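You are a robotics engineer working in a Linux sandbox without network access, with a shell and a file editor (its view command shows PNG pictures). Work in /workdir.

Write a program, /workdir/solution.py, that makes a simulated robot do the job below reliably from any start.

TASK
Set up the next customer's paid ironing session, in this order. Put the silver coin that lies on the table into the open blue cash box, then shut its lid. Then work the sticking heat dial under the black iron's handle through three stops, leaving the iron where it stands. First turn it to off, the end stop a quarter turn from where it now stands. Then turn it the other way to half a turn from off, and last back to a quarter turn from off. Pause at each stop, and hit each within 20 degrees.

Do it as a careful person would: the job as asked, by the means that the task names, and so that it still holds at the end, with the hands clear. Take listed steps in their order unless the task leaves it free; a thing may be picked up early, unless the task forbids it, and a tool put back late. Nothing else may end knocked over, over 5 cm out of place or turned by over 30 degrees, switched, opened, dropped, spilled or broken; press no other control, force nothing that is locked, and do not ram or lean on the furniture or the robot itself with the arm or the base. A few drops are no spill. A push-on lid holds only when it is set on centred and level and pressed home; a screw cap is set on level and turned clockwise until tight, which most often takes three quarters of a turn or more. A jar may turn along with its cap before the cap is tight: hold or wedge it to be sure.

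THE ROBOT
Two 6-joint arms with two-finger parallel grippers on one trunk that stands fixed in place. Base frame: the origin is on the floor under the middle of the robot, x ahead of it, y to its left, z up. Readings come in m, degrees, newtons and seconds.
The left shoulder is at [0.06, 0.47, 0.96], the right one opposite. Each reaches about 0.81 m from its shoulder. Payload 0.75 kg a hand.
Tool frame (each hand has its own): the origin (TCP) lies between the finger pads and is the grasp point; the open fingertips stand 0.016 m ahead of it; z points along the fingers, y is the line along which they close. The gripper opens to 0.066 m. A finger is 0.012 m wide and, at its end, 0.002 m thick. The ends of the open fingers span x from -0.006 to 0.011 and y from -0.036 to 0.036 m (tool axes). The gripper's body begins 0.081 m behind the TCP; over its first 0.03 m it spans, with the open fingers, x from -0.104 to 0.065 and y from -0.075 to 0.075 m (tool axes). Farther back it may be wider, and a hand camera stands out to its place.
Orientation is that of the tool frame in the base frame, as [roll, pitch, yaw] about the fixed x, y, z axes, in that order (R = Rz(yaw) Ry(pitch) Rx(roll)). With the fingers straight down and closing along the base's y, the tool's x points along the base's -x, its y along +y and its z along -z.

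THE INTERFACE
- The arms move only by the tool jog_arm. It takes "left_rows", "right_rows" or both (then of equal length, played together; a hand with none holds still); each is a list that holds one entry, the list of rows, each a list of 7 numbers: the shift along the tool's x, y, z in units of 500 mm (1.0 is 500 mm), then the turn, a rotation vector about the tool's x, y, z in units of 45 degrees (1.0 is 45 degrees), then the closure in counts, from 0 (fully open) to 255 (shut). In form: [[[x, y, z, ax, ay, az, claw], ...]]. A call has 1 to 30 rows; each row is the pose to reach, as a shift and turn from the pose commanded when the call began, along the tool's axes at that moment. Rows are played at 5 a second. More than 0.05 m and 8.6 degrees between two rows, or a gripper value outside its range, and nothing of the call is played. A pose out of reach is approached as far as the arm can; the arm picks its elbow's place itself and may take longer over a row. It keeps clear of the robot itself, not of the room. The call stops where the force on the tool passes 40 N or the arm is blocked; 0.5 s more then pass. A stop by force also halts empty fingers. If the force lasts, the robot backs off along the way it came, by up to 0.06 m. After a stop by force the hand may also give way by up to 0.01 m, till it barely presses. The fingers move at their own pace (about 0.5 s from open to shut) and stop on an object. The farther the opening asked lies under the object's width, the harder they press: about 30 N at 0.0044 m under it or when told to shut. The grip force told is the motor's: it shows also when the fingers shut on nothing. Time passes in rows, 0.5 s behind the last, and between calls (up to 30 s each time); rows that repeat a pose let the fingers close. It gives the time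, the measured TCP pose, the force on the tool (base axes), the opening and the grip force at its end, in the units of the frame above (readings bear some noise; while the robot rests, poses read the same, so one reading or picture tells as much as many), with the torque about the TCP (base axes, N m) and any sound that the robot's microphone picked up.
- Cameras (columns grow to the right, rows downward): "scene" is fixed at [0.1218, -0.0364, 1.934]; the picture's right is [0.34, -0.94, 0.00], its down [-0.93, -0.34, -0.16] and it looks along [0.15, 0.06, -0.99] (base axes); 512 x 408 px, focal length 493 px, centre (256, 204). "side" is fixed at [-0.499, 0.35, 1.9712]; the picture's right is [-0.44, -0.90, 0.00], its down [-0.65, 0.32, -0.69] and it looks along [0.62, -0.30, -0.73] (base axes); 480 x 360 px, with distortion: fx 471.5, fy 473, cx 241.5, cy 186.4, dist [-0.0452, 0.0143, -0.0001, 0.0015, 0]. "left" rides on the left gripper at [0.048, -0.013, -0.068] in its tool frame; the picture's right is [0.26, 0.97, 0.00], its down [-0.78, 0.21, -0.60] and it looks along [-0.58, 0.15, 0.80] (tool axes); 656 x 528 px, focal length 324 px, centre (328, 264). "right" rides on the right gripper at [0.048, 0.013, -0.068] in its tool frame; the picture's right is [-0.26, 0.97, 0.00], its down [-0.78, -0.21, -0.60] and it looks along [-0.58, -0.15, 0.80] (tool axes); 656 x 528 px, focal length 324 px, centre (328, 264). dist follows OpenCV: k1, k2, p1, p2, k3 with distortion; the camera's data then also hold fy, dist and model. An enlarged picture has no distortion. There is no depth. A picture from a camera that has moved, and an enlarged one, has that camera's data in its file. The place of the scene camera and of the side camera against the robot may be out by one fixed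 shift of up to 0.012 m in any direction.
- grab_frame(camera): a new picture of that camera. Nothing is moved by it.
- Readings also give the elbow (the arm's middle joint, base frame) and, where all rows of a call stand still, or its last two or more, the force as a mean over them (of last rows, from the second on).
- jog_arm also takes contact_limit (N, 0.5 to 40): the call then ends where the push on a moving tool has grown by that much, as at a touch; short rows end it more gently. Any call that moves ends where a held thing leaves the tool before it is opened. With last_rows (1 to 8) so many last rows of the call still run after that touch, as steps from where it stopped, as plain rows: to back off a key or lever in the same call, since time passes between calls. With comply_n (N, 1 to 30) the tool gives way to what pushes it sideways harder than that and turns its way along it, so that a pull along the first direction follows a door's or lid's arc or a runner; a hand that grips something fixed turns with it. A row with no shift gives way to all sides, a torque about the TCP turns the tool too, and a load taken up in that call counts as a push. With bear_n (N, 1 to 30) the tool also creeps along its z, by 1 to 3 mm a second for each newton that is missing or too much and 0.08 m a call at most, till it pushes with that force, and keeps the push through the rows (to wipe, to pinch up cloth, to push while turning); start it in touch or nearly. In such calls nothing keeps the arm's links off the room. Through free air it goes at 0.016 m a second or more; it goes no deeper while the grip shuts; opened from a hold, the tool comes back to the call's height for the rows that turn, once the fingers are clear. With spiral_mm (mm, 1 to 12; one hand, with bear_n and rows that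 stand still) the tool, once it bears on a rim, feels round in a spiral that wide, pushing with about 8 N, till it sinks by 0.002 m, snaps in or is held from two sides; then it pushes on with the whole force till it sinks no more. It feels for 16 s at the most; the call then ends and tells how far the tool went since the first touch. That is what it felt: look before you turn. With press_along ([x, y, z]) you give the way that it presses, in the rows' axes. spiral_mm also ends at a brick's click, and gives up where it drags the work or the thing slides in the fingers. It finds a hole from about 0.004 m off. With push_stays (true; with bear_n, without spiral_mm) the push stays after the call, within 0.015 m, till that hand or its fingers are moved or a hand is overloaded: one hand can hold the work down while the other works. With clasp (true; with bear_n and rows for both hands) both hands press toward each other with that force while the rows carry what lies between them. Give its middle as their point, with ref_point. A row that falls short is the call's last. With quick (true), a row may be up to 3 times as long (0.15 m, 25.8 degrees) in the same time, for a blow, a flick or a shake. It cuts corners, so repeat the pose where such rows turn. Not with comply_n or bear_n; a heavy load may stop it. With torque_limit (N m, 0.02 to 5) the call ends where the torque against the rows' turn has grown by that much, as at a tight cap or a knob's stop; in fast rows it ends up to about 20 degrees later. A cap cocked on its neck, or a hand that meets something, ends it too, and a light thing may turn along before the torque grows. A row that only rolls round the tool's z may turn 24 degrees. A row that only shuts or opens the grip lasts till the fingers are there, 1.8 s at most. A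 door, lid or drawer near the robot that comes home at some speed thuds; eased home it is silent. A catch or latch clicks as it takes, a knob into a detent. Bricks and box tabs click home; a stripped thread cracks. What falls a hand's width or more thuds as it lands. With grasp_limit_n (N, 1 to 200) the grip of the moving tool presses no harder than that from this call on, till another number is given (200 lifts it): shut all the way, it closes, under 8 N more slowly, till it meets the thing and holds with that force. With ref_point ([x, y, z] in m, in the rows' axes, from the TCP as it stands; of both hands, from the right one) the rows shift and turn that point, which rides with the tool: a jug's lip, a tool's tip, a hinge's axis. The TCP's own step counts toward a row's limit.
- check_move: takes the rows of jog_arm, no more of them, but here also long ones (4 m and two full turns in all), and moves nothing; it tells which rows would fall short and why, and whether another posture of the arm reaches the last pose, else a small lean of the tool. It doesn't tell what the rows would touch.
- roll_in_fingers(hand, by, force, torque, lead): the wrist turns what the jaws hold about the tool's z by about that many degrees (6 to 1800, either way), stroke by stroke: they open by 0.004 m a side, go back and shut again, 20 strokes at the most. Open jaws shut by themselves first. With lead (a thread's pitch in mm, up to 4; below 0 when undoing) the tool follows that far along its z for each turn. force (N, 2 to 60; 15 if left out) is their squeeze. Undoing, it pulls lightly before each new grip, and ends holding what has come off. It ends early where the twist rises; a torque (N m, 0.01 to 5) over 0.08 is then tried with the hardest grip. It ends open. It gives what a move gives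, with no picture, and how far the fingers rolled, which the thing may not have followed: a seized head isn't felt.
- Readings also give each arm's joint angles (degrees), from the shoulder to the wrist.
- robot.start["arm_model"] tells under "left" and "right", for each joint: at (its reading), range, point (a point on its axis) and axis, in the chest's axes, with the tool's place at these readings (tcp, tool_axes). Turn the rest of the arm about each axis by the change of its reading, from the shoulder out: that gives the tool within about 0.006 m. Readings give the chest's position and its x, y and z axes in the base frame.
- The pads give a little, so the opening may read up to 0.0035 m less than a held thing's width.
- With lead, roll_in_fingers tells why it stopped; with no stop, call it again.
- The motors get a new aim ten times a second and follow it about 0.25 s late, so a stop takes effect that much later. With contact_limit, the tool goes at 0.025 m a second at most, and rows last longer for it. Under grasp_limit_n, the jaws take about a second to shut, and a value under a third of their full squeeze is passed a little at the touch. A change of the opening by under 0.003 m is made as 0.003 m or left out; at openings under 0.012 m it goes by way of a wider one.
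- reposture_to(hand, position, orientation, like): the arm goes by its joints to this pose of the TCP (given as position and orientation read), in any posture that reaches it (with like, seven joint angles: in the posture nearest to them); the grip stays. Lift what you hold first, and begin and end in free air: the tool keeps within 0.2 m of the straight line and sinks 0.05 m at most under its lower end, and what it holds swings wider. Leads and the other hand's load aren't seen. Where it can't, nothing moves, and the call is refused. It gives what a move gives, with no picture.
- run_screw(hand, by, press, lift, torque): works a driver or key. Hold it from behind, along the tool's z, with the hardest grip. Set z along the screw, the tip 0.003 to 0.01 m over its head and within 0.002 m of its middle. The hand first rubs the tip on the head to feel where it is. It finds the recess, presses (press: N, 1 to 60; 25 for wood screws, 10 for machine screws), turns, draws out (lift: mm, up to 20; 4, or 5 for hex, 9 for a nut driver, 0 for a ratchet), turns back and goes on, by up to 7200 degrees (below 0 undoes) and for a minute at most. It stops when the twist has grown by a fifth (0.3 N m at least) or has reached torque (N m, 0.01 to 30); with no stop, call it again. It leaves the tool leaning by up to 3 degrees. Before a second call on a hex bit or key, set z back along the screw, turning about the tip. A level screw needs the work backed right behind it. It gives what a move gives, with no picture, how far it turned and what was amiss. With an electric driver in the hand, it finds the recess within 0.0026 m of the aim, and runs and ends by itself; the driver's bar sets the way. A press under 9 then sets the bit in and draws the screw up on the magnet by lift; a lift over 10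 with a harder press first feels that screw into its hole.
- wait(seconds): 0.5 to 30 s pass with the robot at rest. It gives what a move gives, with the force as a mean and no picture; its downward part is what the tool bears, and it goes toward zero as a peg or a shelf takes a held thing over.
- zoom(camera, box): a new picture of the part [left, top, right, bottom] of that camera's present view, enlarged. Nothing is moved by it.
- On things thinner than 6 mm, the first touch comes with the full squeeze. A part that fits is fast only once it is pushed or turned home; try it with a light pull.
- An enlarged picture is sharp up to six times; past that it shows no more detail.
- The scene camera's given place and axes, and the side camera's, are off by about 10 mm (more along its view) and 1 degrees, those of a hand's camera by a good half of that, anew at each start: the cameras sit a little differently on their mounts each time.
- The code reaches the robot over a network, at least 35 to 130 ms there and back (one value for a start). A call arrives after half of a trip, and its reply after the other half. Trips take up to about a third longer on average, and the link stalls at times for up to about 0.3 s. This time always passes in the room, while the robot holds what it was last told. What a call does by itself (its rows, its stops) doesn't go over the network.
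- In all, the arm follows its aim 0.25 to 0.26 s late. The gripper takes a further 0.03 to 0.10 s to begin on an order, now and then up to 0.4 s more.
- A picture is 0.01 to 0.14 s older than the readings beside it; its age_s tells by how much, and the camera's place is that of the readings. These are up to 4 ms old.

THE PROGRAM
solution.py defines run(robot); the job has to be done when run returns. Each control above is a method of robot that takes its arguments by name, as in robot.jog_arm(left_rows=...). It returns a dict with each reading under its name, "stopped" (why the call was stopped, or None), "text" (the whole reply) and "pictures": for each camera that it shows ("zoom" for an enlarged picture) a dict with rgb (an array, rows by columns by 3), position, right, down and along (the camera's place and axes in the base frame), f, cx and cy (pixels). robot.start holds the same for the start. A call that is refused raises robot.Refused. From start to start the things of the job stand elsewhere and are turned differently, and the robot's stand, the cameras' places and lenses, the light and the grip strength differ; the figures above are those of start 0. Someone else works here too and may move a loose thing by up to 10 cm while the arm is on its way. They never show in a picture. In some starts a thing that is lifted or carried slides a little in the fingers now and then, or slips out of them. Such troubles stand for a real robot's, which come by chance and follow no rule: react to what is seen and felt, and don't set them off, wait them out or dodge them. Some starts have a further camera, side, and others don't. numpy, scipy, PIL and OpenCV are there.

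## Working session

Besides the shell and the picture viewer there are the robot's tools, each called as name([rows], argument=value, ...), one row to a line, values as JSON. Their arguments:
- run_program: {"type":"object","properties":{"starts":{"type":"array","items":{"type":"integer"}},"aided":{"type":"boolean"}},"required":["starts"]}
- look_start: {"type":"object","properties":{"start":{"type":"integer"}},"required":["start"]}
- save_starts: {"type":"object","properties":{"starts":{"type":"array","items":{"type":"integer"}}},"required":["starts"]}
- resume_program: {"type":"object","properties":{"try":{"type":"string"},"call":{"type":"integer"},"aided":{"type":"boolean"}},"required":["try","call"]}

Start 0 reads:
t: 0.0
left_position: [0.2915, 0.3001, 1.1489]
left_orientation: [179.7, -0.3, 179.8]
left_force: [-0.6, -0.4, 0.7]
left_wrist_torque: [0.05, -0.02, 0.03]
left_grip_width: 0.066
left_gripper_force: 0.1
left_joint angles: [36.3, -11.2, 0.0, 85.2, 0.0, 106.4, 36.1]
left_elbow: [0.0597, 0.47, 1.2661]
right_position: [0.3003, -0.4701, 1.1583]
right_orientation: [179.9, -0.4, -180.0]
right_force: [-0.8, 0.4, -0.6]
right_wrist_torque: [-0.03, -0.06, 0.01]
right_grip_width: 0.066
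right_gripper_force: 0.2
right_joint angles: [-0.1, -19.3, 0.0, 90.8, 0.1, 108.9, -0.1]
right_elbow: [0.0169, -0.4701, 1.2631]
chest position: [0.0001, -0.0001, 0.96]
chest axes: [[1.0, 0.0, 0.0], [0.0, 1.0, 0.0], [0.0, 0.0, 1.0]]
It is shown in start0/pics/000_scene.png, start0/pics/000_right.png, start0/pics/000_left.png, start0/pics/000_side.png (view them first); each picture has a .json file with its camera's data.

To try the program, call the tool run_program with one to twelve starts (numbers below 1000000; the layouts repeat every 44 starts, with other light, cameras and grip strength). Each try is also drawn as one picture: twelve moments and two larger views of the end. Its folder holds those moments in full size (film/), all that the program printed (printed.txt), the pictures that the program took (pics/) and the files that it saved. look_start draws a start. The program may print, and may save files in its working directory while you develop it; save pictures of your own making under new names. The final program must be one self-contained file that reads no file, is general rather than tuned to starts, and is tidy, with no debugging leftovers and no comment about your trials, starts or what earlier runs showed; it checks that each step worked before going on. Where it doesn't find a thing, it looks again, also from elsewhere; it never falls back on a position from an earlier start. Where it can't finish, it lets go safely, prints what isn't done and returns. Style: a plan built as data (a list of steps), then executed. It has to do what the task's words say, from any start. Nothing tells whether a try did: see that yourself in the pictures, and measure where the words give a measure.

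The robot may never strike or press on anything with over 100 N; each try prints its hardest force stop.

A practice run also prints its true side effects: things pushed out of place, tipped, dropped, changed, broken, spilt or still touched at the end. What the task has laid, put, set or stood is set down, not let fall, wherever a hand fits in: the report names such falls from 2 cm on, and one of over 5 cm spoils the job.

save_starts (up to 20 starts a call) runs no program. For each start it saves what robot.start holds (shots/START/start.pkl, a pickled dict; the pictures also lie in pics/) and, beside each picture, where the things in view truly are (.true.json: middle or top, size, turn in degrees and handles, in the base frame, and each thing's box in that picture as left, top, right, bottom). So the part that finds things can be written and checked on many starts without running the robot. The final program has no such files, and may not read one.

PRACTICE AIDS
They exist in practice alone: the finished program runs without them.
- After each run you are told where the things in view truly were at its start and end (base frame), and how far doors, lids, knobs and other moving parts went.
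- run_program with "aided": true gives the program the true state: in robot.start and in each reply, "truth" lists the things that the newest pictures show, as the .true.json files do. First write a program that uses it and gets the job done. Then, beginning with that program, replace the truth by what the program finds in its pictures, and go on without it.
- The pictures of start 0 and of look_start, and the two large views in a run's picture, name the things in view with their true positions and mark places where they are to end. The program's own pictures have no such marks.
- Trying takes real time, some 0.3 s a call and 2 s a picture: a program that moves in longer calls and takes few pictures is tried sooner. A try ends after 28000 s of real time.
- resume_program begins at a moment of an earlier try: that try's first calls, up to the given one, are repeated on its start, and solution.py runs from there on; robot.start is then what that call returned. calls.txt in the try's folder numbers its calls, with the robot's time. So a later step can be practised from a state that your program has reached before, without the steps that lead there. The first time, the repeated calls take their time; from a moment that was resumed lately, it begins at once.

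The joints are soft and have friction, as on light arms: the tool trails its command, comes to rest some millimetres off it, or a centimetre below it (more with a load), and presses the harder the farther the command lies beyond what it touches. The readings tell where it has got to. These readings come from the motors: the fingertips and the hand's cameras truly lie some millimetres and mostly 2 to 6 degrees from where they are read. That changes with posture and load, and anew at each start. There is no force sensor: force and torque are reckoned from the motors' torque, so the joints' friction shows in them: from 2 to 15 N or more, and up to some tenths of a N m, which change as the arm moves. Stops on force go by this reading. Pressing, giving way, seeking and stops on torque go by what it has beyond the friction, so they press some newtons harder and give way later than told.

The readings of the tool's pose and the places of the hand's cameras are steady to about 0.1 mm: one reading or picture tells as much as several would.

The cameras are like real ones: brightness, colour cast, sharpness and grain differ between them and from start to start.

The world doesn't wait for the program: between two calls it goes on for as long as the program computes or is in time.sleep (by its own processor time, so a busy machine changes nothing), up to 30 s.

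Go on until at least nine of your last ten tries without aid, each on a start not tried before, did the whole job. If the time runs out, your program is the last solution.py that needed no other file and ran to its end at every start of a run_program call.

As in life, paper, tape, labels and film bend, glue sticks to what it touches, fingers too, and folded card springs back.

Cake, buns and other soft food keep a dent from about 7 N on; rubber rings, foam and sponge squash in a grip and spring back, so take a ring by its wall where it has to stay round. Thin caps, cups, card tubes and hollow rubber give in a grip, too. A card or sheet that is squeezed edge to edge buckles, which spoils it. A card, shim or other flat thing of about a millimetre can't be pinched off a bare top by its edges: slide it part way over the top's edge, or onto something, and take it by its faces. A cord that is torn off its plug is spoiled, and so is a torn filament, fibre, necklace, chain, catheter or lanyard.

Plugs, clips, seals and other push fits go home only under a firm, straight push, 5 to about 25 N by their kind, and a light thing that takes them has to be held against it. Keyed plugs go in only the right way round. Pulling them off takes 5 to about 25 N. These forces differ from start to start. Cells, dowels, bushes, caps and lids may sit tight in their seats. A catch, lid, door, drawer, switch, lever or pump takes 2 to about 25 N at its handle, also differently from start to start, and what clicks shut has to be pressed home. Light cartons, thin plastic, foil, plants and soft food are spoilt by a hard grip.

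```bash
cd /workdir; ls -laR . | head -50; cat start0/pics/*.json; nproc; free -g; python3 -c "import numpy, scipy, cv2, PIL, sys; print(sys.version, numpy.__version__, scipy.__version__, cv2.__version__, PIL.__version__)"; pip list 2>/dev/null
```

```text
.:
total 16
drwxr-xr-x  4 agent agent 4096 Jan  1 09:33 .
drwxr-xr-x 22 root  root  4096 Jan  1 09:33 ..
drwxr-xr-x  2 agent agent 4096 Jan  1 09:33 pics
drwxr-xr-x  3 agent agent 4096 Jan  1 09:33 start0

./pics:
total 8
drwxr-xr-x 2 agent agent 4096 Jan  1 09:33 .
drwxr-xr-x 4 agent agent 4096 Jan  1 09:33 ..

./start0:
total 12
drwxr-xr-x 3 agent agent 4096 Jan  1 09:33 .
drwxr-xr-x 4 agent agent 4096 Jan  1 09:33 ..
drwxr-xr-x 2 agent agent 4096 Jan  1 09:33 pics

./start0/pics:
total 1396
drwxr-xr-x 2 agent agent   4096 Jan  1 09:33 .
drwxr-xr-x 3 agent agent   4096 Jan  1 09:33 ..
-rw-r--r-- 1 agent agent    196 Jan  1  1970 000_left.json
-rw-r--r-- 1 agent agent 420522 Jan  1  1970 000_left.png
-rw-r--r-- 1 agent agent    198 Jan  1  1970 000_right.json
-rw-r--r-- 1 agent agent 427911 Jan  1  1970 000_right.png
-rw-r--r-- 1 agent agent    196 Jan  1  1970 000_scene.json
-rw-r--r-- 1 agent agent 308618 Jan  1  1970 000_scene.png
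-rw-r--r-- 1 agent agent    275 Jan  1  1970 000_side.json
-rw-r--r-- 1 agent agent 240475 Jan  1  1970 000_side.png
{"position": [0.2443, 0.287, 1.216], "right": [-0.2521, 0.9676, 0.0054], "down": [0.7789, 0.1997, 0.5945], "along": [0.5741, 0.1541, -0.8041], "f": 323.8, "cx": 328.0, "cy": 264.0, "age_s": 0.092}{"position": [0.2536, -0.4582, 1.2259], "right": [0.2567, 0.9665, -0.0003], "down": [0.779, -0.2067, 0.592], "along": [0.5721, -0.1522, -0.8059], "f": 323.8, "cx": 328.0, "cy": 264.0, "age_s": 0.12}{"position": [0.1218, -0.0364, 1.934], "right": [0.3445, -0.9388, 0.0], "down": [-0.9265, -0.34, -0.1611], "along": [0.1512, 0.0555, -0.9869], "f": 492.7, "cx": 256.0, "cy": 204.0, "age_s": 0.109}{"position": [-0.499, 0.35, 1.9712], "right": [-0.4412, -0.8974, 0.0], "down": [-0.6533, 0.3212, -0.6856], "along": [0.6153, -0.3025, -0.728], "f": 471.5, "cx": 241.5, "cy": 186.4, "fy": 473.0, "dist": [-0.0452, 0.0143, -0.0001, 0.0015, 0], "model": "radial", "age_s": 0.096}2
               total        used        free      shared  buff/cache   available
Mem:               3           0           3           0           0           3
Swap:              0           0           0
3.13.15 (main, Aug  5 2026, 12:25:43) [GCC 15.3.0] 2.3.5 1.16.1 4.12.0 12.3.0
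```

View /workdir/start0/pics/000_scene.png

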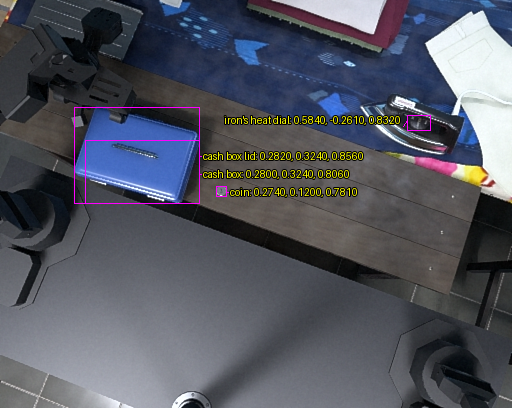

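View /workdir/start0/pics/000_right.png

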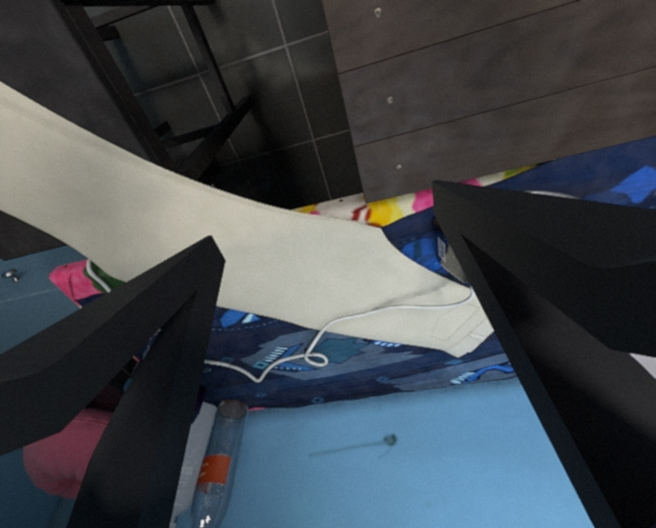

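View /workdir/start0/pics/000_left.png

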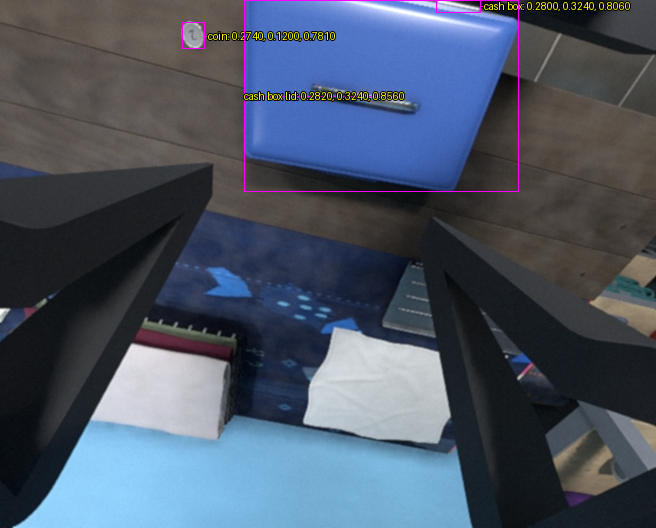

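View /workdir/start0/pics/000_side.png

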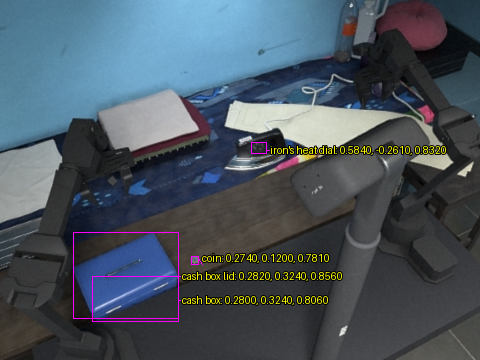

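save_starts(starts=[0,1,2,3,4,5,6,7,8,9,10,11,12,13,14,15,16,17,18,19])

```text
shots/0: start.pkl, pics/000_scene.true.json, pics/000_right.true.json, pics/000_left.true.json, pics/000_side.true.json
shots/1: start.pkl, pics/000_scene.true.json, pics/000_right.true.json, pics/000_left.true.json, pics/000_side.true.json
shots/2: start.pkl, pics/000_scene.true.json, pics/000_right.true.json, pics/000_left.true.json, pics/000_side.true.json
shots/3: start.pkl, pics/000_scene.true.json, pics/000_right.true.json, pics/000_left.true.json, pics/000_side.true.json
shots/4: start.pkl, pics/000_scene.true.json, pics/000_right.true.json, pics/000_left.true.json, pics/000_side.true.json
shots/5: start.pkl, pics/000_scene.true.json, pics/000_right.true.json, pics/000_left.true.json, pics/000_side.true.json
shots/6: start.pkl, pics/000_scene.true.json, pics/000_right.true.json, pics/000_left.true.json, pics/000_side.true.json
shots/7: start.pkl, pics/000_scene.true.json, pics/000_right.true.json, pics/000_left.true.json, pics/000_side.true.json
shots/8: start.pkl, pics/000_scene.true.json, pics/000_right.true.json, pics/000_left.true.json, pics/000_side.true.json
shots/9: start.pkl, pics/000_scene.true.json, pics/000_right.true.json, pics/000_left.true.json, pics/000_side.true.json
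shots/10: start.pkl, pics/000_scene.true.json, pics/000_right.true.json, pics/000_left.true.json, pics/000_side.true.json
shots/11: start.pkl, pics/000_scene.true.json, pics/000_right.true.json, pics/000_left.true.json, pics/000_side.true.json
shots/12: start.pkl, pics/000_scene.true.json, pics/000_right.true.json, pics/000_left.true.json, pics/000_side.true.json
shots/13: start.pkl, pics/000_scene.true.json, pics/000_right.true.json, pics/000_left.true.json, pics/000_side.true.json
shots/14: start.pkl, pics/000_scene.true.json, pics/000_right.true.json, pics/000_left.true.json, pics/000_side.true.json
shots/15: start.pkl, pics/000_scene.true.json, pics/000_right.true.json, pics/000_left.true.json, pics/000_side.true.json
shots/16: start.pkl, pics/000_scene.true.json, pics/000_right.true.json, pics/000_left.true.json, pics/000_side.true.json
shots/17: start.pkl, pics/000_scene.true.json, pics/000_right.true.json, pics/000_left.true.json, pics/000_side.true.json
shots/18: start.pkl, pics/000_scene.true.json, pics/000_right.true.json, pics/000_left.true.json, pics/000_side.true.json
shots/19: start.pkl, pics/000_scene.true.json, pics/000_right.true.json, pics/000_left.true.json, pics/000_side.true.json
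```

look_start(start=1)

```text
t: 0.0
left_position: [0.3025, 0.2897, 1.1607]
left_orientation: [179.7, -0.4, 180.0]
left_force: [0.4, -1.3, 0.5]
left_wrist_torque: [0.04, 0.02, -0.01]
left_grip_width: 0.0659
left_gripper_force: 0.1
left_joint angles: [36.6, -7.6, 0.0, 79.1, 0.0, 109.0, 36.6]
left_elbow: [0.076, 0.4578, 1.2651]
right_position: [0.3002, -0.4698, 1.1589]
right_orientation: [179.9, -0.2, -179.8]
right_force: [-0.4, -0.9, 0.2]
right_wrist_torque: [-0.02, 0.07, 0.02]
right_grip_width: 0.0659
right_gripper_force: 0.0
right_joint angles: [0.0, -19.3, 0.0, 90.7, 0.1, 108.9, -0.2]
right_elbow: [0.017, -0.47, 1.263]
chest position: [-0.0001, 0.0, 0.9601]
chest axes: [[1.0, 0.0, 0.0], [0.0, 1.0, 0.0], [0.0, 0.0, 1.0]]
pictures: runs/002_start1/pics/000_scene.png, runs/002_start1/pics/000_right.png, runs/002_start1/pics/000_left.png, runs/002_start1/pics/000_side.png
```

```bash
cd /workdir; ls -R shots/0; cat shots/0/pics/*.true.json; python3 -c "
import pickle
d=pickle.load(open('shots/0/start.pkl','rb'))
for k,v in d.items():
    if k=='pictures':
        for c,p in v.items(): print(c,{a:(b if a!='rgb' else b.shape) for a,b in p.items()})
    else: print(k,v)
"
```

```text
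shots/0:
pics
start.pkl

shots/0/pics:
000_left.json
000_left.png
000_left.true.json
000_right.json
000_right.png
000_right.true.json
000_scene.json
000_scene.png
000_scene.true.json
000_side.json
000_side.png
000_side.true.json
{"time_s": 0.0, "things": [{"name": "coin", "centre": [0.274, 0.12, 0.781], "size": [0.024, 0.024, 0.002], "yaw": -59.0, "tilt": 0, "foot_top_z": [0.78, 0.782], "box": [182, 22, 204, 48]}, {"name": "cash box", "centre": [0.28, 0.324, 0.806], "size": [0.25, 0.168, 0.053], "yaw": 95.0, "tilt": 0, "foot_top_z": [0.78, 0.833], "box": [436, 0, 480, 12]}, {"name": "cash box lid", "centre": [0.282, 0.324, 0.856], "handles": [[0.366, 0.331, 0.84]], "moves": "turns", "axis": [0.08, -1.0, 0.0], "pivot": [0.194, 0.317, 0.834], "now": -0.0, "shut_open": [0.0, 105.0], "box": [244, 0, 518, 191]}, {"name": "iron's heat dial", "centre": [0.584, -0.261, 0.832], "handles": [[0.584, -0.261, 0.833]], "moves": "turns", "axis": [0.0, 0.0, 1.0], "pivot": [0.584, -0.261, 0.828], "now": 90.0, "shut_open": [0.0, 270.0]}]}{"time_s": 0.0, "things": [{"name": "coin", "centre": [0.274, 0.12, 0.781], "size": [0.024, 0.024, 0.002], "yaw": -59.0, "tilt": 0, "foot_top_z": [0.78, 0.782]}, {"name": "cash box", "centre": [0.28, 0.324, 0.806], "size": [0.25, 0.168, 0.053], "yaw": 95.0, "tilt": 0, "foot_top_z": [0.78, 0.833]}, {"name": "cash box lid", "centre": [0.282, 0.324, 0.856], "handles": [[0.366, 0.331, 0.84]], "moves": "turns", "axis": [0.08, -1.0, 0.0], "pivot": [0.194, 0.317, 0.834], "now": -0.0, "shut_open": [0.0, 105.0]}, {"name": "iron's heat dial", "centre": [0.584, -0.261, 0.832], "handles": [[0.584, -0.261, 0.833]], "moves": "turns", "axis": [0.0, 0.0, 1.0], "pivot": [0.584, -0.261, 0.828], "now": 90.0, "shut_open": [0.0, 270.0]}]}{"time_s": 0.0, "things": [{"name": "coin",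 "centre": [0.274, 0.12, 0.781], "size": [0.024, 0.024, 0.002], "yaw": -59.0, "tilt": 0, "foot_top_z": [0.78, 0.782], "box": [216, 186, 226, 196]}, {"name": "cash box", "centre": [0.28, 0.324, 0.806], "size": [0.25, 0.168, 0.053], "yaw": 95.0, "tilt": 0, "foot_top_z": [0.78, 0.833], "box": [85, 140, 199, 203]}, {"name": "cash box lid", "centre": [0.282, 0.324, 0.856], "handles": [[0.366, 0.331, 0.84]], "moves": "turns", "axis": [0.08, -1.0, 0.0], "pivot": [0.194, 0.317, 0.834], "now": -0.0, "shut_open": [0.0, 105.0], "box": [74, 107, 199, 203]}, {"name": "iron's heat dial", "centre": [0.584, -0.261, 0.832], "handles": [[0.584, -0.261, 0.833]], "moves": "turns", "axis": [0.0, 0.0, 1.0], "pivot": [0.584, -0.261, 0.828], "now": 90.0, "shut_open": [0.0, 270.0], "box": [407, 115, 430, 130]}]}{"time_s": 0.0, "things": [{"name": "coin", "centre": [0.274, 0.12, 0.781], "size": [0.024, 0.024, 0.002], "yaw": -59.0, "tilt": 0, "foot_top_z": [0.78, 0.782], "box": [191, 256, 198, 264]}, {"name": "cash box", "centre": [0.28, 0.324, 0.806], "size": [0.25, 0.168, 0.053], "yaw": 95.0, "tilt": 0, "foot_top_z": [0.78, 0.833], "box": [92, 276, 178, 321]}, {"name": "cash box lid", "centre": [0.282, 0.324, 0.856], "handles": [[0.366, 0.331, 0.84]], "moves": "turns", "axis": [0.08, -1.0, 0.0], "pivot": [0.194, 0.317, 0.834], "now": -0.0, "shut_open": [0.0, 105.0], "box": [73, 232, 178, 318]}, {"name": "iron's heat dial", "centre": [0.584, -0.261, 0.832], "handles": [[0.584, -0.261, 0.833]], "moves": "turns", "axis": [0.0, 0.0, 1.0], "pivot": [0.584, -0.261, 0.828], "now": 90.0, "shut_open": [0.0, 270.0], "box": [251, 142, 266, 153]}]}stopped None
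text t: 0.0
left_position: [0.2915, 0.3001, 1.1489]
left_orientation: [179.7, -0.3, 179.8]
left_force: [-0.6, -0.4, 0.7]
left_wrist_torque: [0.05, -0.02, 0.03]
left_grip_width: 0.066
left_gripper_force: 0.1
left_joint angles: [36.3, -11.2, 0.0, 85.2, 0.0, 106.4, 36.1]
left_elbow: [0.0597, 0.47, 1.2661]
right_position: [0.3003, -0.4701, 1.1583]
right_orientation: [179.9, -0.4, -180.0]
right_force: [-0.8, 0.4, -0.6]
right_wrist_torque: [-0.03, -0.06, 0.01]
right_grip_width: 0.066
right_gripper_force: 0.2
right_joint angles: [-0.1, -19.3, 0.0, 90.8, 0.1, 108.9, -0.1]
right_elbow: [0.0169, -0.4701, 1.2631]
chest position: [0.0001, -0.0001, 0.96]
chest axes: [[1.0, 0.0, 0.0], [0.0, 1.0, 0.0], [0.0, 0.0, 1.0]]
t 0.0
left_position [0.2915, 0.3001, 1.1489]
left_orientation [179.7, -0.3, 179.8]
left_force [-0.6, -0.4, 0.7]
left_wrist_torque [0.05, -0.02, 0.03]
left_grip_width 0.066
left_gripper_force 0.1
left_joint angles [36.3, -11.2, 0.0, 85.2, 0.0, 106.4, 36.1]
left_elbow [0.0597, 0.47, 1.2661]
right_position [0.3003, -0.4701, 1.1583]
right_orientation [179.9, -0.4, -180.0]
right_force [-0.8, 0.4, -0.6]
right_wrist_torque [-0.03, -0.06, 0.01]
right_grip_width 0.066
right_gripper_force 0.2
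right_joint angles [-0.1, -19.3, 0.0, 90.8, 0.1, 108.9, -0.1]
right_elbow [0.0169, -0.4701, 1.2631]
chest position [0.0001, -0.0001, 0.96]
chest axes [[1.0, 0.0, 0.0], [0.0, 1.0, 0.0], [0.0, 0.0, 1.0]]
scene {'position': array([ 0.1218, -0.0364,  1.934 ]), 'right': array([ 0.3445, -0.9388,  0.    ]), 'down': array([-0.9265, -0.34  , -0.1611]), 'along': array([ 0.1512,  0.0555, -0.9869]), 'f': 492.7, 'cx': 256.0, 'cy': 204.0, 'age_s': 0.109, 'rgb': (408, 512, 3)}
right {'position': array([ 0.2536, -0.4582,  1.2259]), 'right': array([ 2.567e-01,  9.665e-01, -3.000e-04]), 'down': array([ 0.779 , -0.2067,  0.592 ]), 'along': array([ 0.5721, -0.1522, -0.8059]), 'f': 323.8, 'cx': 328.0, 'cy': 264.0, 'age_s': 0.12, 'rgb': (528, 656, 3)}
left {'position': array([0.2443, 0.287 , 1.216 ]), 'right': array([-0.2521,  0.9676,  0.0054]), 'down': array([0.7789, 0.1997, 0.5945]), 'along': array([ 0.5741,  0.1541, -0.8041]), 'f': 323.8, 'cx': 328.0, 'cy': 264.0, 'age_s': 0.092, 'rgb': (528, 656, 3)}
side {'position': array([-0.499 ,  0.35  ,  1.9712]), 'right': array([-0.4412, -0.8974,  0.    ]), 'down': array([-0.6533,  0.3212, -0.6856]), 'along': array([ 0.6153, -0.3025, -0.728 ]), 'f': 471.5, 'cx': 241.5, 'cy': 186.4, 'fy': 473.0, 'dist': array([-0.0452,  0.0143, -0.0001,  0.0015,  0.    ]), 'model': 'radial', 'age_s': 0.096, 'rgb': (360, 480, 3)}
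arm_model {'left': {'at': [36.3, -11.22, 0.0, 85.18, -0.03, 106.44, 36.07], 'range': [[-175.0, 175.0], [-104.0, 70.0], [0.0, 0.0], [2.0, 178.0], [-175.0, 175.0], [-105.0, 126.0], [-175.0, 175.0]], 'point': [[0.06, 0.47, -0.048], [0.06, 0.47, 0.0], [0.06, 0.47, 0.0], [0.06, 0.47, 0.3059], [0.215, 0.3562, 0.3611], [0.2924, 0.2993, 0.3887], [0.2919, 0.2998, 0.284]], 'axis': [[0.0, 0.0, -1.0], [0.592, 0.806, 0.0], [0.0, 0.0, 0.0], [0.592, 0.806, 0.0], [-0.7746, 0.5689, -0.2763], [0.5919, 0.806, 0.0005], [0.0053, -0.0045, 1.0]], 'slides': [False, False, False, False, False, False, False], 'tcp': [0.2914, 0.3002, 0.189], 'tool_axes': [[-1.0, 0.0031, 0.0045], [0.0031, 1.0, 0.0045], [-0.0045, 0.0045, -1.0]]}, 'right': {'at': [-0.1, -19.28, 0.0, 90.77, 0.09, 108.92, -0.12], 'range': [[-175.0, 175.0], [-104.0, 70.0], [0.0, 0.0], [2.0, 178.0], [-175.0, 175.0], [-105.0, 126.0], [-175.0, 175.0]], 'point': [[0.06, -0.47, -0.0481], [0.06, -0.47, 0.0], [0.06, -0.47, 0.0], [0.0171, -0.4699, 0.3028], [0.2068, -0.4703, 0.3664], [0.3016, -0.4704, 0.3981], [0.3009, -0.4703, 0.2934]], 'axis': [[0.0, 0.0, 1.0], [0.0018, 1.0, 0.0], [0.0, 0.0, 0.0], [0.0018, 1.0, 0.0], [0.9482, -0.0017, 0.3176], [0.0013, 1.0, 0.0015], [-0.007, 0.0015, -1.0]], 'slides': [False, False, False, False, False, False, False], 'tcp': [0.3003, -0.4701, 0.1984], 'tool_axes': [[-1.0, 0.0, 0.0062], [0.0, 1.0, 0.0015], [-0.0062, 0.0015, -1.0]]}}
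```

save_starts(starts=[20,21,22,23,24,25,26,27,28,29,30,31,32,33,34,35,36,37,38,39])

```text
shots/20: start.pkl, pics/000_scene.true.json, pics/000_right.true.json, pics/000_left.true.json, pics/000_side.true.json
shots/21: start.pkl, pics/000_scene.true.json, pics/000_right.true.json, pics/000_left.true.json, pics/000_side.true.json
shots/22: start.pkl, pics/000_scene.true.json, pics/000_right.true.json, pics/000_left.true.json, pics/000_side.true.json
shots/23: start.pkl, pics/000_scene.true.json, pics/000_right.true.json, pics/000_left.true.json, pics/000_side.true.json
shots/24: start.pkl, pics/000_scene.true.json, pics/000_right.true.json, pics/000_left.true.json, pics/000_side.true.json
shots/25: start.pkl, pics/000_scene.true.json, pics/000_right.true.json, pics/000_left.true.json, pics/000_side.true.json
shots/26: start.pkl, pics/000_scene.true.json, pics/000_right.true.json, pics/000_left.true.json, pics/000_side.true.json
shots/27: start.pkl, pics/000_scene.true.json, pics/000_right.true.json, pics/000_left.true.json, pics/000_side.true.json
shots/28: start.pkl, pics/000_scene.true.json, pics/000_right.true.json, pics/000_left.true.json, pics/000_side.true.json
shots/29: start.pkl, pics/000_scene.true.json, pics/000_right.true.json, pics/000_left.true.json, pics/000_side.true.json
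shots/30: start.pkl, pics/000_scene.true.json, pics/000_right.true.json, pics/000_left.true.json, pics/000_side.true.json
shots/31: start.pkl, pics/000_scene.true.json, pics/000_right.true.json, pics/000_left.true.json, pics/000_side.true.json
shots/32: start.pkl, pics/000_scene.true.json, pics/000_right.true.json, pics/000_left.true.json, pics/000_side.true.json
shots/33: start.pkl, pics/000_scene.true.json, pics/000_right.true.json, pics/000_left.true.json, pics/000_side.true.json
shots/34: start.pkl, pics/000_scene.true.json, pics/000_right.true.json, pics/000_left.true.json, pics/000_side.true.json
shots/35: start.pkl, pics/000_scene.true.json, pics/000_right.true.json, pics/000_left.true.json, pics/000_side.true.json
shots/36: start.pkl, pics/000_scene.true.json, pics/000_right.true.json, pics/000_left.true.json, pics/000_side.true.json
shots/37: start.pkl, pics/000_scene.true.json, pics/000_right.true.json, pics/000_left.true.json, pics/000_side.true.json
shots/38: start.pkl, pics/000_scene.true.json, pics/000_right.true.json, pics/000_left.true.json, pics/000_side.true.json
shots/39: start.pkl, pics/000_scene.true.json, pics/000_right.true.json, pics/000_left.true.json, pics/000_side.true.json
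```

save_starts(starts=[40,41,42,43])

```text
shots/40: start.pkl, pics/000_scene.true.json, pics/000_right.true.json, pics/000_left.true.json, pics/000_side.true.json
shots/41: start.pkl, pics/000_scene.true.json, pics/000_right.true.json, pics/000_left.true.json, pics/000_side.true.json
shots/42: start.pkl, pics/000_scene.true.json, pics/000_right.true.json, pics/000_left.true.json, pics/000_side.true.json
shots/43: start.pkl, pics/000_scene.true.json, pics/000_right.true.json, pics/000_left.true.json, pics/000_side.true.json
```

```bash
cd /workdir; mkdir -p dev; cat > dev/summ.py <<'E'
import json,pickle,glob,numpy as np
for s in range(44):
    d=pickle.load(open(f'shots/{s}/start.pkl','rb'))
    T={}
    for f in glob.glob(f'shots/{s}/pics/*.true.json'):
        for t in json.load(open(f))['things']: T[t['name']]=t
    c=T.get('coin');b=T.get('cash box');l=T.get('cash box lid');di=T.get("iron's heat dial")
    print(s,list(d['pictures'].keys())[3:], 'coin',c and (c['centre'],c['size']),'box',b and (b['centre'],b['size'],b['yaw']),'lid',l and (l['centre'],l['now'],l['shut_open']),'dial',di and (di['centre'],di['now'],di['shut_open']), [k for k in T if k not in('coin','cash box','cash box lid',"iron's heat dial")])
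E
python3 dev/summ.py
cat > dev/mont.py <<'E'
import sys,pickle,numpy as np,cv2
cam=sys.argv[1]; ss=[int(a) for a in sys.argv[3:]]
ims=[]
for s in ss:
    d=pickle.load(open(f'shots/{s}/start.pkl','rb'))
    if cam not in d['pictures']: continue
    im=d['pictures'][cam]['rgb'][:,:,::-1].copy()
    im=cv2.resize(im,(512,408))
    cv2.putText(im,str(s),(5,25),0,0.8,(0,255,255),2)
    ims.append(im)
while len(ims)%4: ims.append(ims[0]*0)
cv2.imwrite(sys.argv[2],np.vstack([np.hstack(ims[i:i+4]) for i in range(0,len(ims),4)]))
E
python3 dev/mont.py scene dev/m0.png $(seq 0 11); python3 dev/mont.py scene dev/m1.png $(seq 12 23)
```

```text
0 ['side'] coin ([0.274, 0.12, 0.781], [0.024, 0.024, 0.002]) box ([0.28, 0.324, 0.806], [0.25, 0.168, 0.053], 95.0) lid ([0.282, 0.324, 0.856], -0.0, [0.0, 105.0]) dial ([0.584, -0.261, 0.832], 90.0, [0.0, 270.0]) []
1 ['side'] coin ([0.419, 0.221, 0.785], [0.024, 0.024, 0.002]) box ([0.367, 0.246, 0.806], [0.25, 0.168, 0.053], 159.0) lid ([0.321, 0.124, 0.914], 105.0, [0.0, 105.0]) dial ([0.586, -0.211, 0.832], 90.0, [0.0, 270.0]) []
2 ['side'] coin ([0.369, 0.074, 0.785], [0.024, 0.024, 0.002]) box ([0.423, 0.054, 0.807], [0.25, 0.168, 0.053], -15.0) lid ([0.456, 0.18, 0.914], 105.0, [0.0, 105.0]) dial ([0.654, -0.333, 0.832], 90.0, [0.0, 270.0]) []
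3 ['side'] coin ([0.363, 0.401, 0.785], [0.024, 0.024, 0.002]) box ([0.343, 0.347, 0.806], [0.25, 0.168, 0.053], -105.0) lid ([0.469, 0.314, 0.914], 105.0, [0.0, 105.0]) dial ([0.564, -0.297, 0.832], 90.0, [0.0, 270.0]) ['iron rest']
4 ['side'] coin ([0.296, 0.293, 0.785], [0.024, 0.024, 0.002]) box ([0.354, 0.295, 0.806], [0.25, 0.168, 0.053], 7.0) lid ([0.337, 0.424, 0.914], 105.0, [0.0, 105.0]) dial ([0.57, -0.194, 0.832], 90.0, [0.0, 270.0]) []
5 ['side'] coin ([0.427, 0.231, 0.785], [0.024, 0.024, 0.002]) box ([0.431, 0.288, 0.806], [0.25, 0.168, 0.053], 91.0) lid ([0.301, 0.286, 0.914], 105.0, [0.0, 105.0]) dial ([0.586, -0.183, 0.832], 90.0, [0.0, 270.0]) []
6 ['side'] coin ([0.387, 0.136, 0.785], [0.024, 0.024, 0.002]) box ([0.44, 0.16, 0.806], [0.25, 0.168, 0.053], 29.0) lid ([0.377, 0.273, 0.914], 105.0, [0.0, 105.0]) dial ([0.644, -0.172, 0.832], 90.0, [0.0, 270.0]) []
7 ['side'] coin ([0.433, 0.216, 0.785], [0.024, 0.024, 0.002]) box ([0.421, 0.273, 0.806], [0.25, 0.168, 0.053], 107.0) lid ([0.296, 0.236, 0.914], 105.0, [0.0, 105.0]) dial ([0.625, -0.262, 0.832], 90.0, [0.0, 270.0]) []
8 ['side'] coin ([0.413, 0.269, 0.785], [0.024, 0.024, 0.002]) box ([0.369, 0.307, 0.806], [0.25, 0.168, 0.053], 144.0) lid ([0.293, 0.201, 0.914], 105.0, [0.0, 105.0]) dial ([0.6, -0.267, 0.832], 90.0, [0.0, 270.0]) ['iron rest']
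9 ['side'] coin ([0.346, 0.154, 0.785], [0.024, 0.024, 0.002]) box ([0.36, 0.21, 0.806], [0.25, 0.168, 0.053], 81.0) lid ([0.232, 0.23, 0.914], 105.0, [0.0, 105.0]) dial ([0.62, -0.336, 0.832], 90.0, [0.0, 270.0]) []
10 ['side'] coin ([0.305, 0.207, 0.785], [0.024, 0.024, 0.002]) box ([0.333, 0.156, 0.806], [0.25, 0.168, 0.053], -56.0) lid ([0.441, 0.228, 0.914], 105.0, [0.0, 105.0]) dial ([0.589, -0.285, 0.832], 90.0, [0.0, 270.0]) []
11 ['side'] coin ([0.302, 0.298, 0.785], [0.024, 0.024, 0.002]) box ([0.342, 0.256, 0.806], [0.25, 0.168, 0.053], -41.0) lid ([0.428, 0.354, 0.914], 105.0, [0.0, 105.0]) dial ([0.577, -0.234, 0.832], 90.0, [0.0, 270.0]) []
12 ['side'] coin ([0.406, 0.354, 0.785], [0.024, 0.024, 0.002]) box ([0.366, 0.312, 0.806], [0.25, 0.168, 0.053], -128.0) lid ([0.468, 0.232, 0.914], 105.0, [0.0, 105.0]) dial ([0.583, -0.176, 0.832], 90.0, [0.0, 270.0]) []
13 ['side'] coin ([0.421, 0.188, 0.785], [0.024, 0.024, 0.002]) box ([0.412, 0.131, 0.806], [0.25, 0.168, 0.053], -93.0) lid ([0.542, 0.123, 0.914], 105.0, [0.0, 105.0]) dial ([0.606, -0.36, 0.832], 90.0, [0.0, 270.0]) []
14 ['side'] coin ([0.386, 0.151, 0.785], [0.024, 0.024, 0.002]) box ([0.366, 0.097, 0.806], [0.25, 0.168, 0.053], -105.0) lid ([0.491, 0.063, 0.914], 105.0, [0.0, 105.0]) dial ([0.651, -0.254, 0.832], 90.0, [0.0, 270.0]) []
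15 ['side'] coin ([0.362, 0.311, 0.785], [0.024, 0.024, 0.002]) box ([0.419, 0.315, 0.806], [0.25, 0.168, 0.053], 9.0) lid ([0.399, 0.444, 0.914], 105.0, [0.0, 105.0]) dial ([0.631, -0.18, 0.832], 90.0, [0.0, 270.0]) []
16 ['side'] coin ([0.423, 0.278, 0.785], [0.024, 0.024, 0.002]) box ([0.418, 0.335, 0.806], [0.25, 0.168, 0.053], 100.0) lid ([0.29, 0.312, 0.914], 105.0, [0.0, 105.0]) dial ([0.598, -0.317, 0.832], 90.0, [0.0, 270.0]) ['iron rest']
17 ['side'] coin ([0.415, 0.281, 0.785], [0.024, 0.024, 0.002]) box ([0.358, 0.284, 0.806], [0.25, 0.168, 0.053], -178.0) lid ([0.362, 0.154, 0.914], 105.0, [0.0, 105.0]) dial ([0.54, -0.222, 0.832], 90.0, [0.0, 270.0]) ['iron rest']
18 ['side'] coin ([0.408, 0.213, 0.785], [0.024, 0.024, 0.002]) box ([0.393, 0.158, 0.806], [0.25, 0.168, 0.053], -100.0) lid ([0.521, 0.135, 0.914], 105.0, [0.0, 105.0]) dial ([0.54, -0.172, 0.832], 90.0, [0.0, 270.0]) ['iron']
19 ['side'] coin ([0.325, 0.201, 0.785], [0.024, 0.024, 0.002]) box ([0.351, 0.252, 0.806], [0.25, 0.168, 0.053], 68.0) lid ([0.23, 0.3, 0.914], 105.0, [0.0, 105.0]) dial ([0.595, -0.209, 0.832], 90.0, [0.0, 270.0]) []
20 ['side'] coin ([0.398, 0.228, 0.785], [0.024, 0.024, 0.002]) box ([0.373, 0.28, 0.806], [0.25, 0.168, 0.053], 121.0) lid ([0.261, 0.214, 0.914], 105.0, [0.0, 105.0]) dial ([0.633, -0.291, 0.832], 90.0, [0.0, 270.0]) []
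21 ['side'] coin ([0.313, 0.308, 0.785], [0.024, 0.024, 0.002]) box ([0.37, 0.302, 0.806], [0.25, 0.168, 0.053], -1.0) lid ([0.372, 0.432, 0.914], 105.0, [0.0, 105.0]) dial ([0.618, -0.164, 0.832], 90.0, [0.0, 270.0]) []
22 ['side'] coin ([0.363, 0.266, 0.785], [0.024, 0.024, 0.002]) box ([0.329, 0.219, 0.806], [0.25, 0.168, 0.053], -121.0) lid ([0.441, 0.153, 0.914], 105.0, [0.0, 105.0]) dial ([0.603, -0.217, 0.832], 90.0, [0.0, 270.0]) []
23 ['side'] coin ([0.385, 0.251, 0.785], [0.024, 0.024, 0.002]) box ([0.442, 0.259, 0.806], [0.25, 0.168, 0.053], 13.0) lid ([0.413, 0.386, 0.914], 105.0, [0.0, 105.0]) dial ([0.59, -0.172, 0.832], 90.0, [0.0, 270.0]) []
24 ['side'] coin ([0.435, 0.241, 0.785], [0.024, 0.024, 0.002]) box ([0.38, 0.258, 0.806], [0.25, 0.168, 0.053], 168.0) lid ([0.353, 0.131, 0.914], 105.0, [0.0, 105.0]) dial ([0.606, -0.266, 0.832], 90.0, [0.0, 270.0]) []
25 ['side'] coin ([0.32, 0.274, 0.785], [0.024, 0.024, 0.002]) box ([0.361, 0.234, 0.806], [0.25, 0.168, 0.053], -39.0) lid ([0.444, 0.334, 0.914], 105.0, [0.0, 105.0]) dial ([0.564, -0.192, 0.832], 90.0, [0.0, 270.0]) ['iron']
26 ['side'] coin ([0.399, 0.166, 0.785], [0.024, 0.024, 0.002]) box ([0.399, 0.224, 0.806], [0.25, 0.168, 0.053], 95.0) lid ([0.27, 0.212, 0.914], 105.0, [0.0, 105.0]) dial ([0.545, -0.135, 0.832], 90.0, [0.0, 270.0]) []
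27 ['side'] coin ([0.377, 0.281, 0.785], [0.024, 0.024, 0.002]) box ([0.389, 0.337, 0.806], [0.25, 0.168, 0.053], 83.0) lid ([0.26, 0.352, 0.914], 105.0, [0.0, 105.0]) dial ([0.566, -0.21, 0.832], 90.0, [0.0, 270.0]) []
28 ['side'] coin ([0.349, 0.228, 0.785], [0.024, 0.024, 0.002]) box ([0.406, 0.225, 0.806], [0.25, 0.168, 0.053], 2.0) lid ([0.402, 0.355, 0.914], 105.0, [0.0, 105.0]) dial ([0.627, -0.247, 0.832], 90.0, [0.0, 270.0]) []
29 ['side'] coin ([0.323, 0.324, 0.785], [0.024, 0.024, 0.002]) box ([0.357, 0.277, 0.806], [0.25, 0.168, 0.053], -49.0) lid ([0.455, 0.362, 0.914], 105.0, [0.0, 105.0]) dial ([0.586, -0.164, 0.832], 90.0, [0.0, 270.0]) []
30 ['side'] coin ([0.361, 0.308, 0.785], [0.024, 0.024, 0.002]) box ([0.38, 0.254, 0.806], [0.25, 0.168, 0.053], -65.0) lid ([0.498, 0.308, 0.914], 105.0, [0.0, 105.0]) dial ([0.6, -0.313, 0.832], 90.0, [0.0, 270.0]) []
31 ['side'] coin ([0.441, 0.237, 0.785], [0.024, 0.024, 0.002]) box ([0.456, 0.182, 0.806], [0.25, 0.168, 0.053], -70.0) lid ([0.578, 0.227, 0.914], 105.0, [0.0, 105.0]) dial ([0.59, -0.343, 0.832], 90.0, [0.0, 270.0]) []
32 ['side'] coin ([0.376, 0.411, 0.785], [0.024, 0.024, 0.002]) box ([0.354, 0.358, 0.806], [0.25, 0.168, 0.053], -108.0) lid ([0.478, 0.319, 0.914], 105.0, [0.0, 105.0]) dial ([0.574, -0.254, 0.832], 90.0, [0.0, 270.0]) []
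33 ['side'] coin ([0.408, 0.15, 0.785], [0.024, 0.024, 0.002]) box ([0.432, 0.098, 0.806], [0.25, 0.168, 0.053], -60.0) lid ([0.545, 0.163, 0.914], 105.0, [0.0, 105.0]) dial ([0.611, -0.235, 0.832], 90.0, [0.0, 270.0]) []
34 ['side'] coin ([0.4, 0.103, 0.785], [0.024, 0.024, 0.002]) box ([0.412, 0.159, 0.806], [0.25, 0.168, 0.053], 83.0) lid ([0.283, 0.174, 0.914], 105.0, [0.0, 105.0]) dial ([0.571, -0.268, 0.832], 90.0, [0.0, 270.0]) []
35 ['side'] coin ([0.358, 0.284, 0.785], [0.024, 0.024, 0.002]) box ([0.338, 0.23, 0.806], [0.25, 0.168, 0.053], -105.0) lid ([0.464, 0.197, 0.914], 105.0, [0.0, 105.0]) dial ([0.628, -0.166, 0.832], 90.0, [0.0, 270.0]) []
36 ['side'] coin ([0.375, 0.22, 0.785], [0.024, 0.024, 0.002]) box ([0.385, 0.277, 0.806], [0.25, 0.168, 0.053], 85.0) lid ([0.255, 0.287, 0.914], 105.0, [0.0, 105.0]) dial ([0.586, -0.231, 0.832], 90.0, [0.0, 270.0]) []
37 ['side'] coin ([0.337, 0.11, 0.785], [0.024, 0.024, 0.002]) box ([0.383, 0.144, 0.806], [0.25, 0.168, 0.053], 41.0) lid ([0.297, 0.242, 0.914], 105.0, [0.0, 105.0]) dial ([0.59, -0.322, 0.832], 90.0, [0.0, 270.0]) []
38 ['side'] coin ([0.372, 0.365, 0.785], [0.024, 0.024, 0.002]) box ([0.345, 0.314, 0.806], [0.25, 0.168, 0.053], -112.0) lid ([0.465, 0.264, 0.914], 105.0, [0.0, 105.0]) dial ([0.616, -0.236, 0.832], 90.0, [0.0, 270.0]) []
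39 ['side'] coin ([0.345, 0.137, 0.785], [0.024, 0.024, 0.002]) box ([0.403, 0.137, 0.806], [0.25, 0.168, 0.053], 5.0) lid ([0.391, 0.266, 0.914], 105.0, [0.0, 105.0]) dial ([0.605, -0.197, 0.832], 90.0, [0.0, 270.0]) []
40 ['side'] coin ([0.467, 0.062, 0.785], [0.024, 0.024, 0.002]) box ([0.411, 0.05, 0.806], [0.25, 0.168, 0.053], -163.0) lid ([0.449, -0.074, 0.914], 105.0, [0.0, 105.0]) dial ([0.617, -0.328, 0.832], 90.0, [0.0, 270.0]) []
41 ['side'] coin ([0.304, 0.267, 0.785], [0.024, 0.024, 0.002]) box ([0.324, 0.213, 0.806], [0.25, 0.168, 0.053], -64.0) lid ([0.441, 0.27, 0.914], 105.0, [0.0, 105.0]) dial ([0.57, -0.203, 0.832], 90.0, [0.0, 270.0]) ['iron']
42 ['side'] coin ([0.308, 0.224, 0.785], [0.024, 0.024, 0.002]) box ([0.359, 0.197, 0.806], [0.25, 0.168, 0.053], -23.0) lid ([0.41, 0.317, 0.914], 105.0, [0.0, 105.0]) dial ([0.572, -0.177, 0.832], 90.0, [0.0, 270.0]) ['iron']
43 ['side'] coin ([0.329, 0.138, 0.785], [0.024, 0.024, 0.002]) box ([0.387, 0.14, 0.806], [0.25, 0.168, 0.053], 7.0) lid ([0.372, 0.269, 0.914], 105.0, [0.0, 105.0]) dial ([0.583, -0.232, 0.832], 90.0, [0.0, 270.0]) []
```

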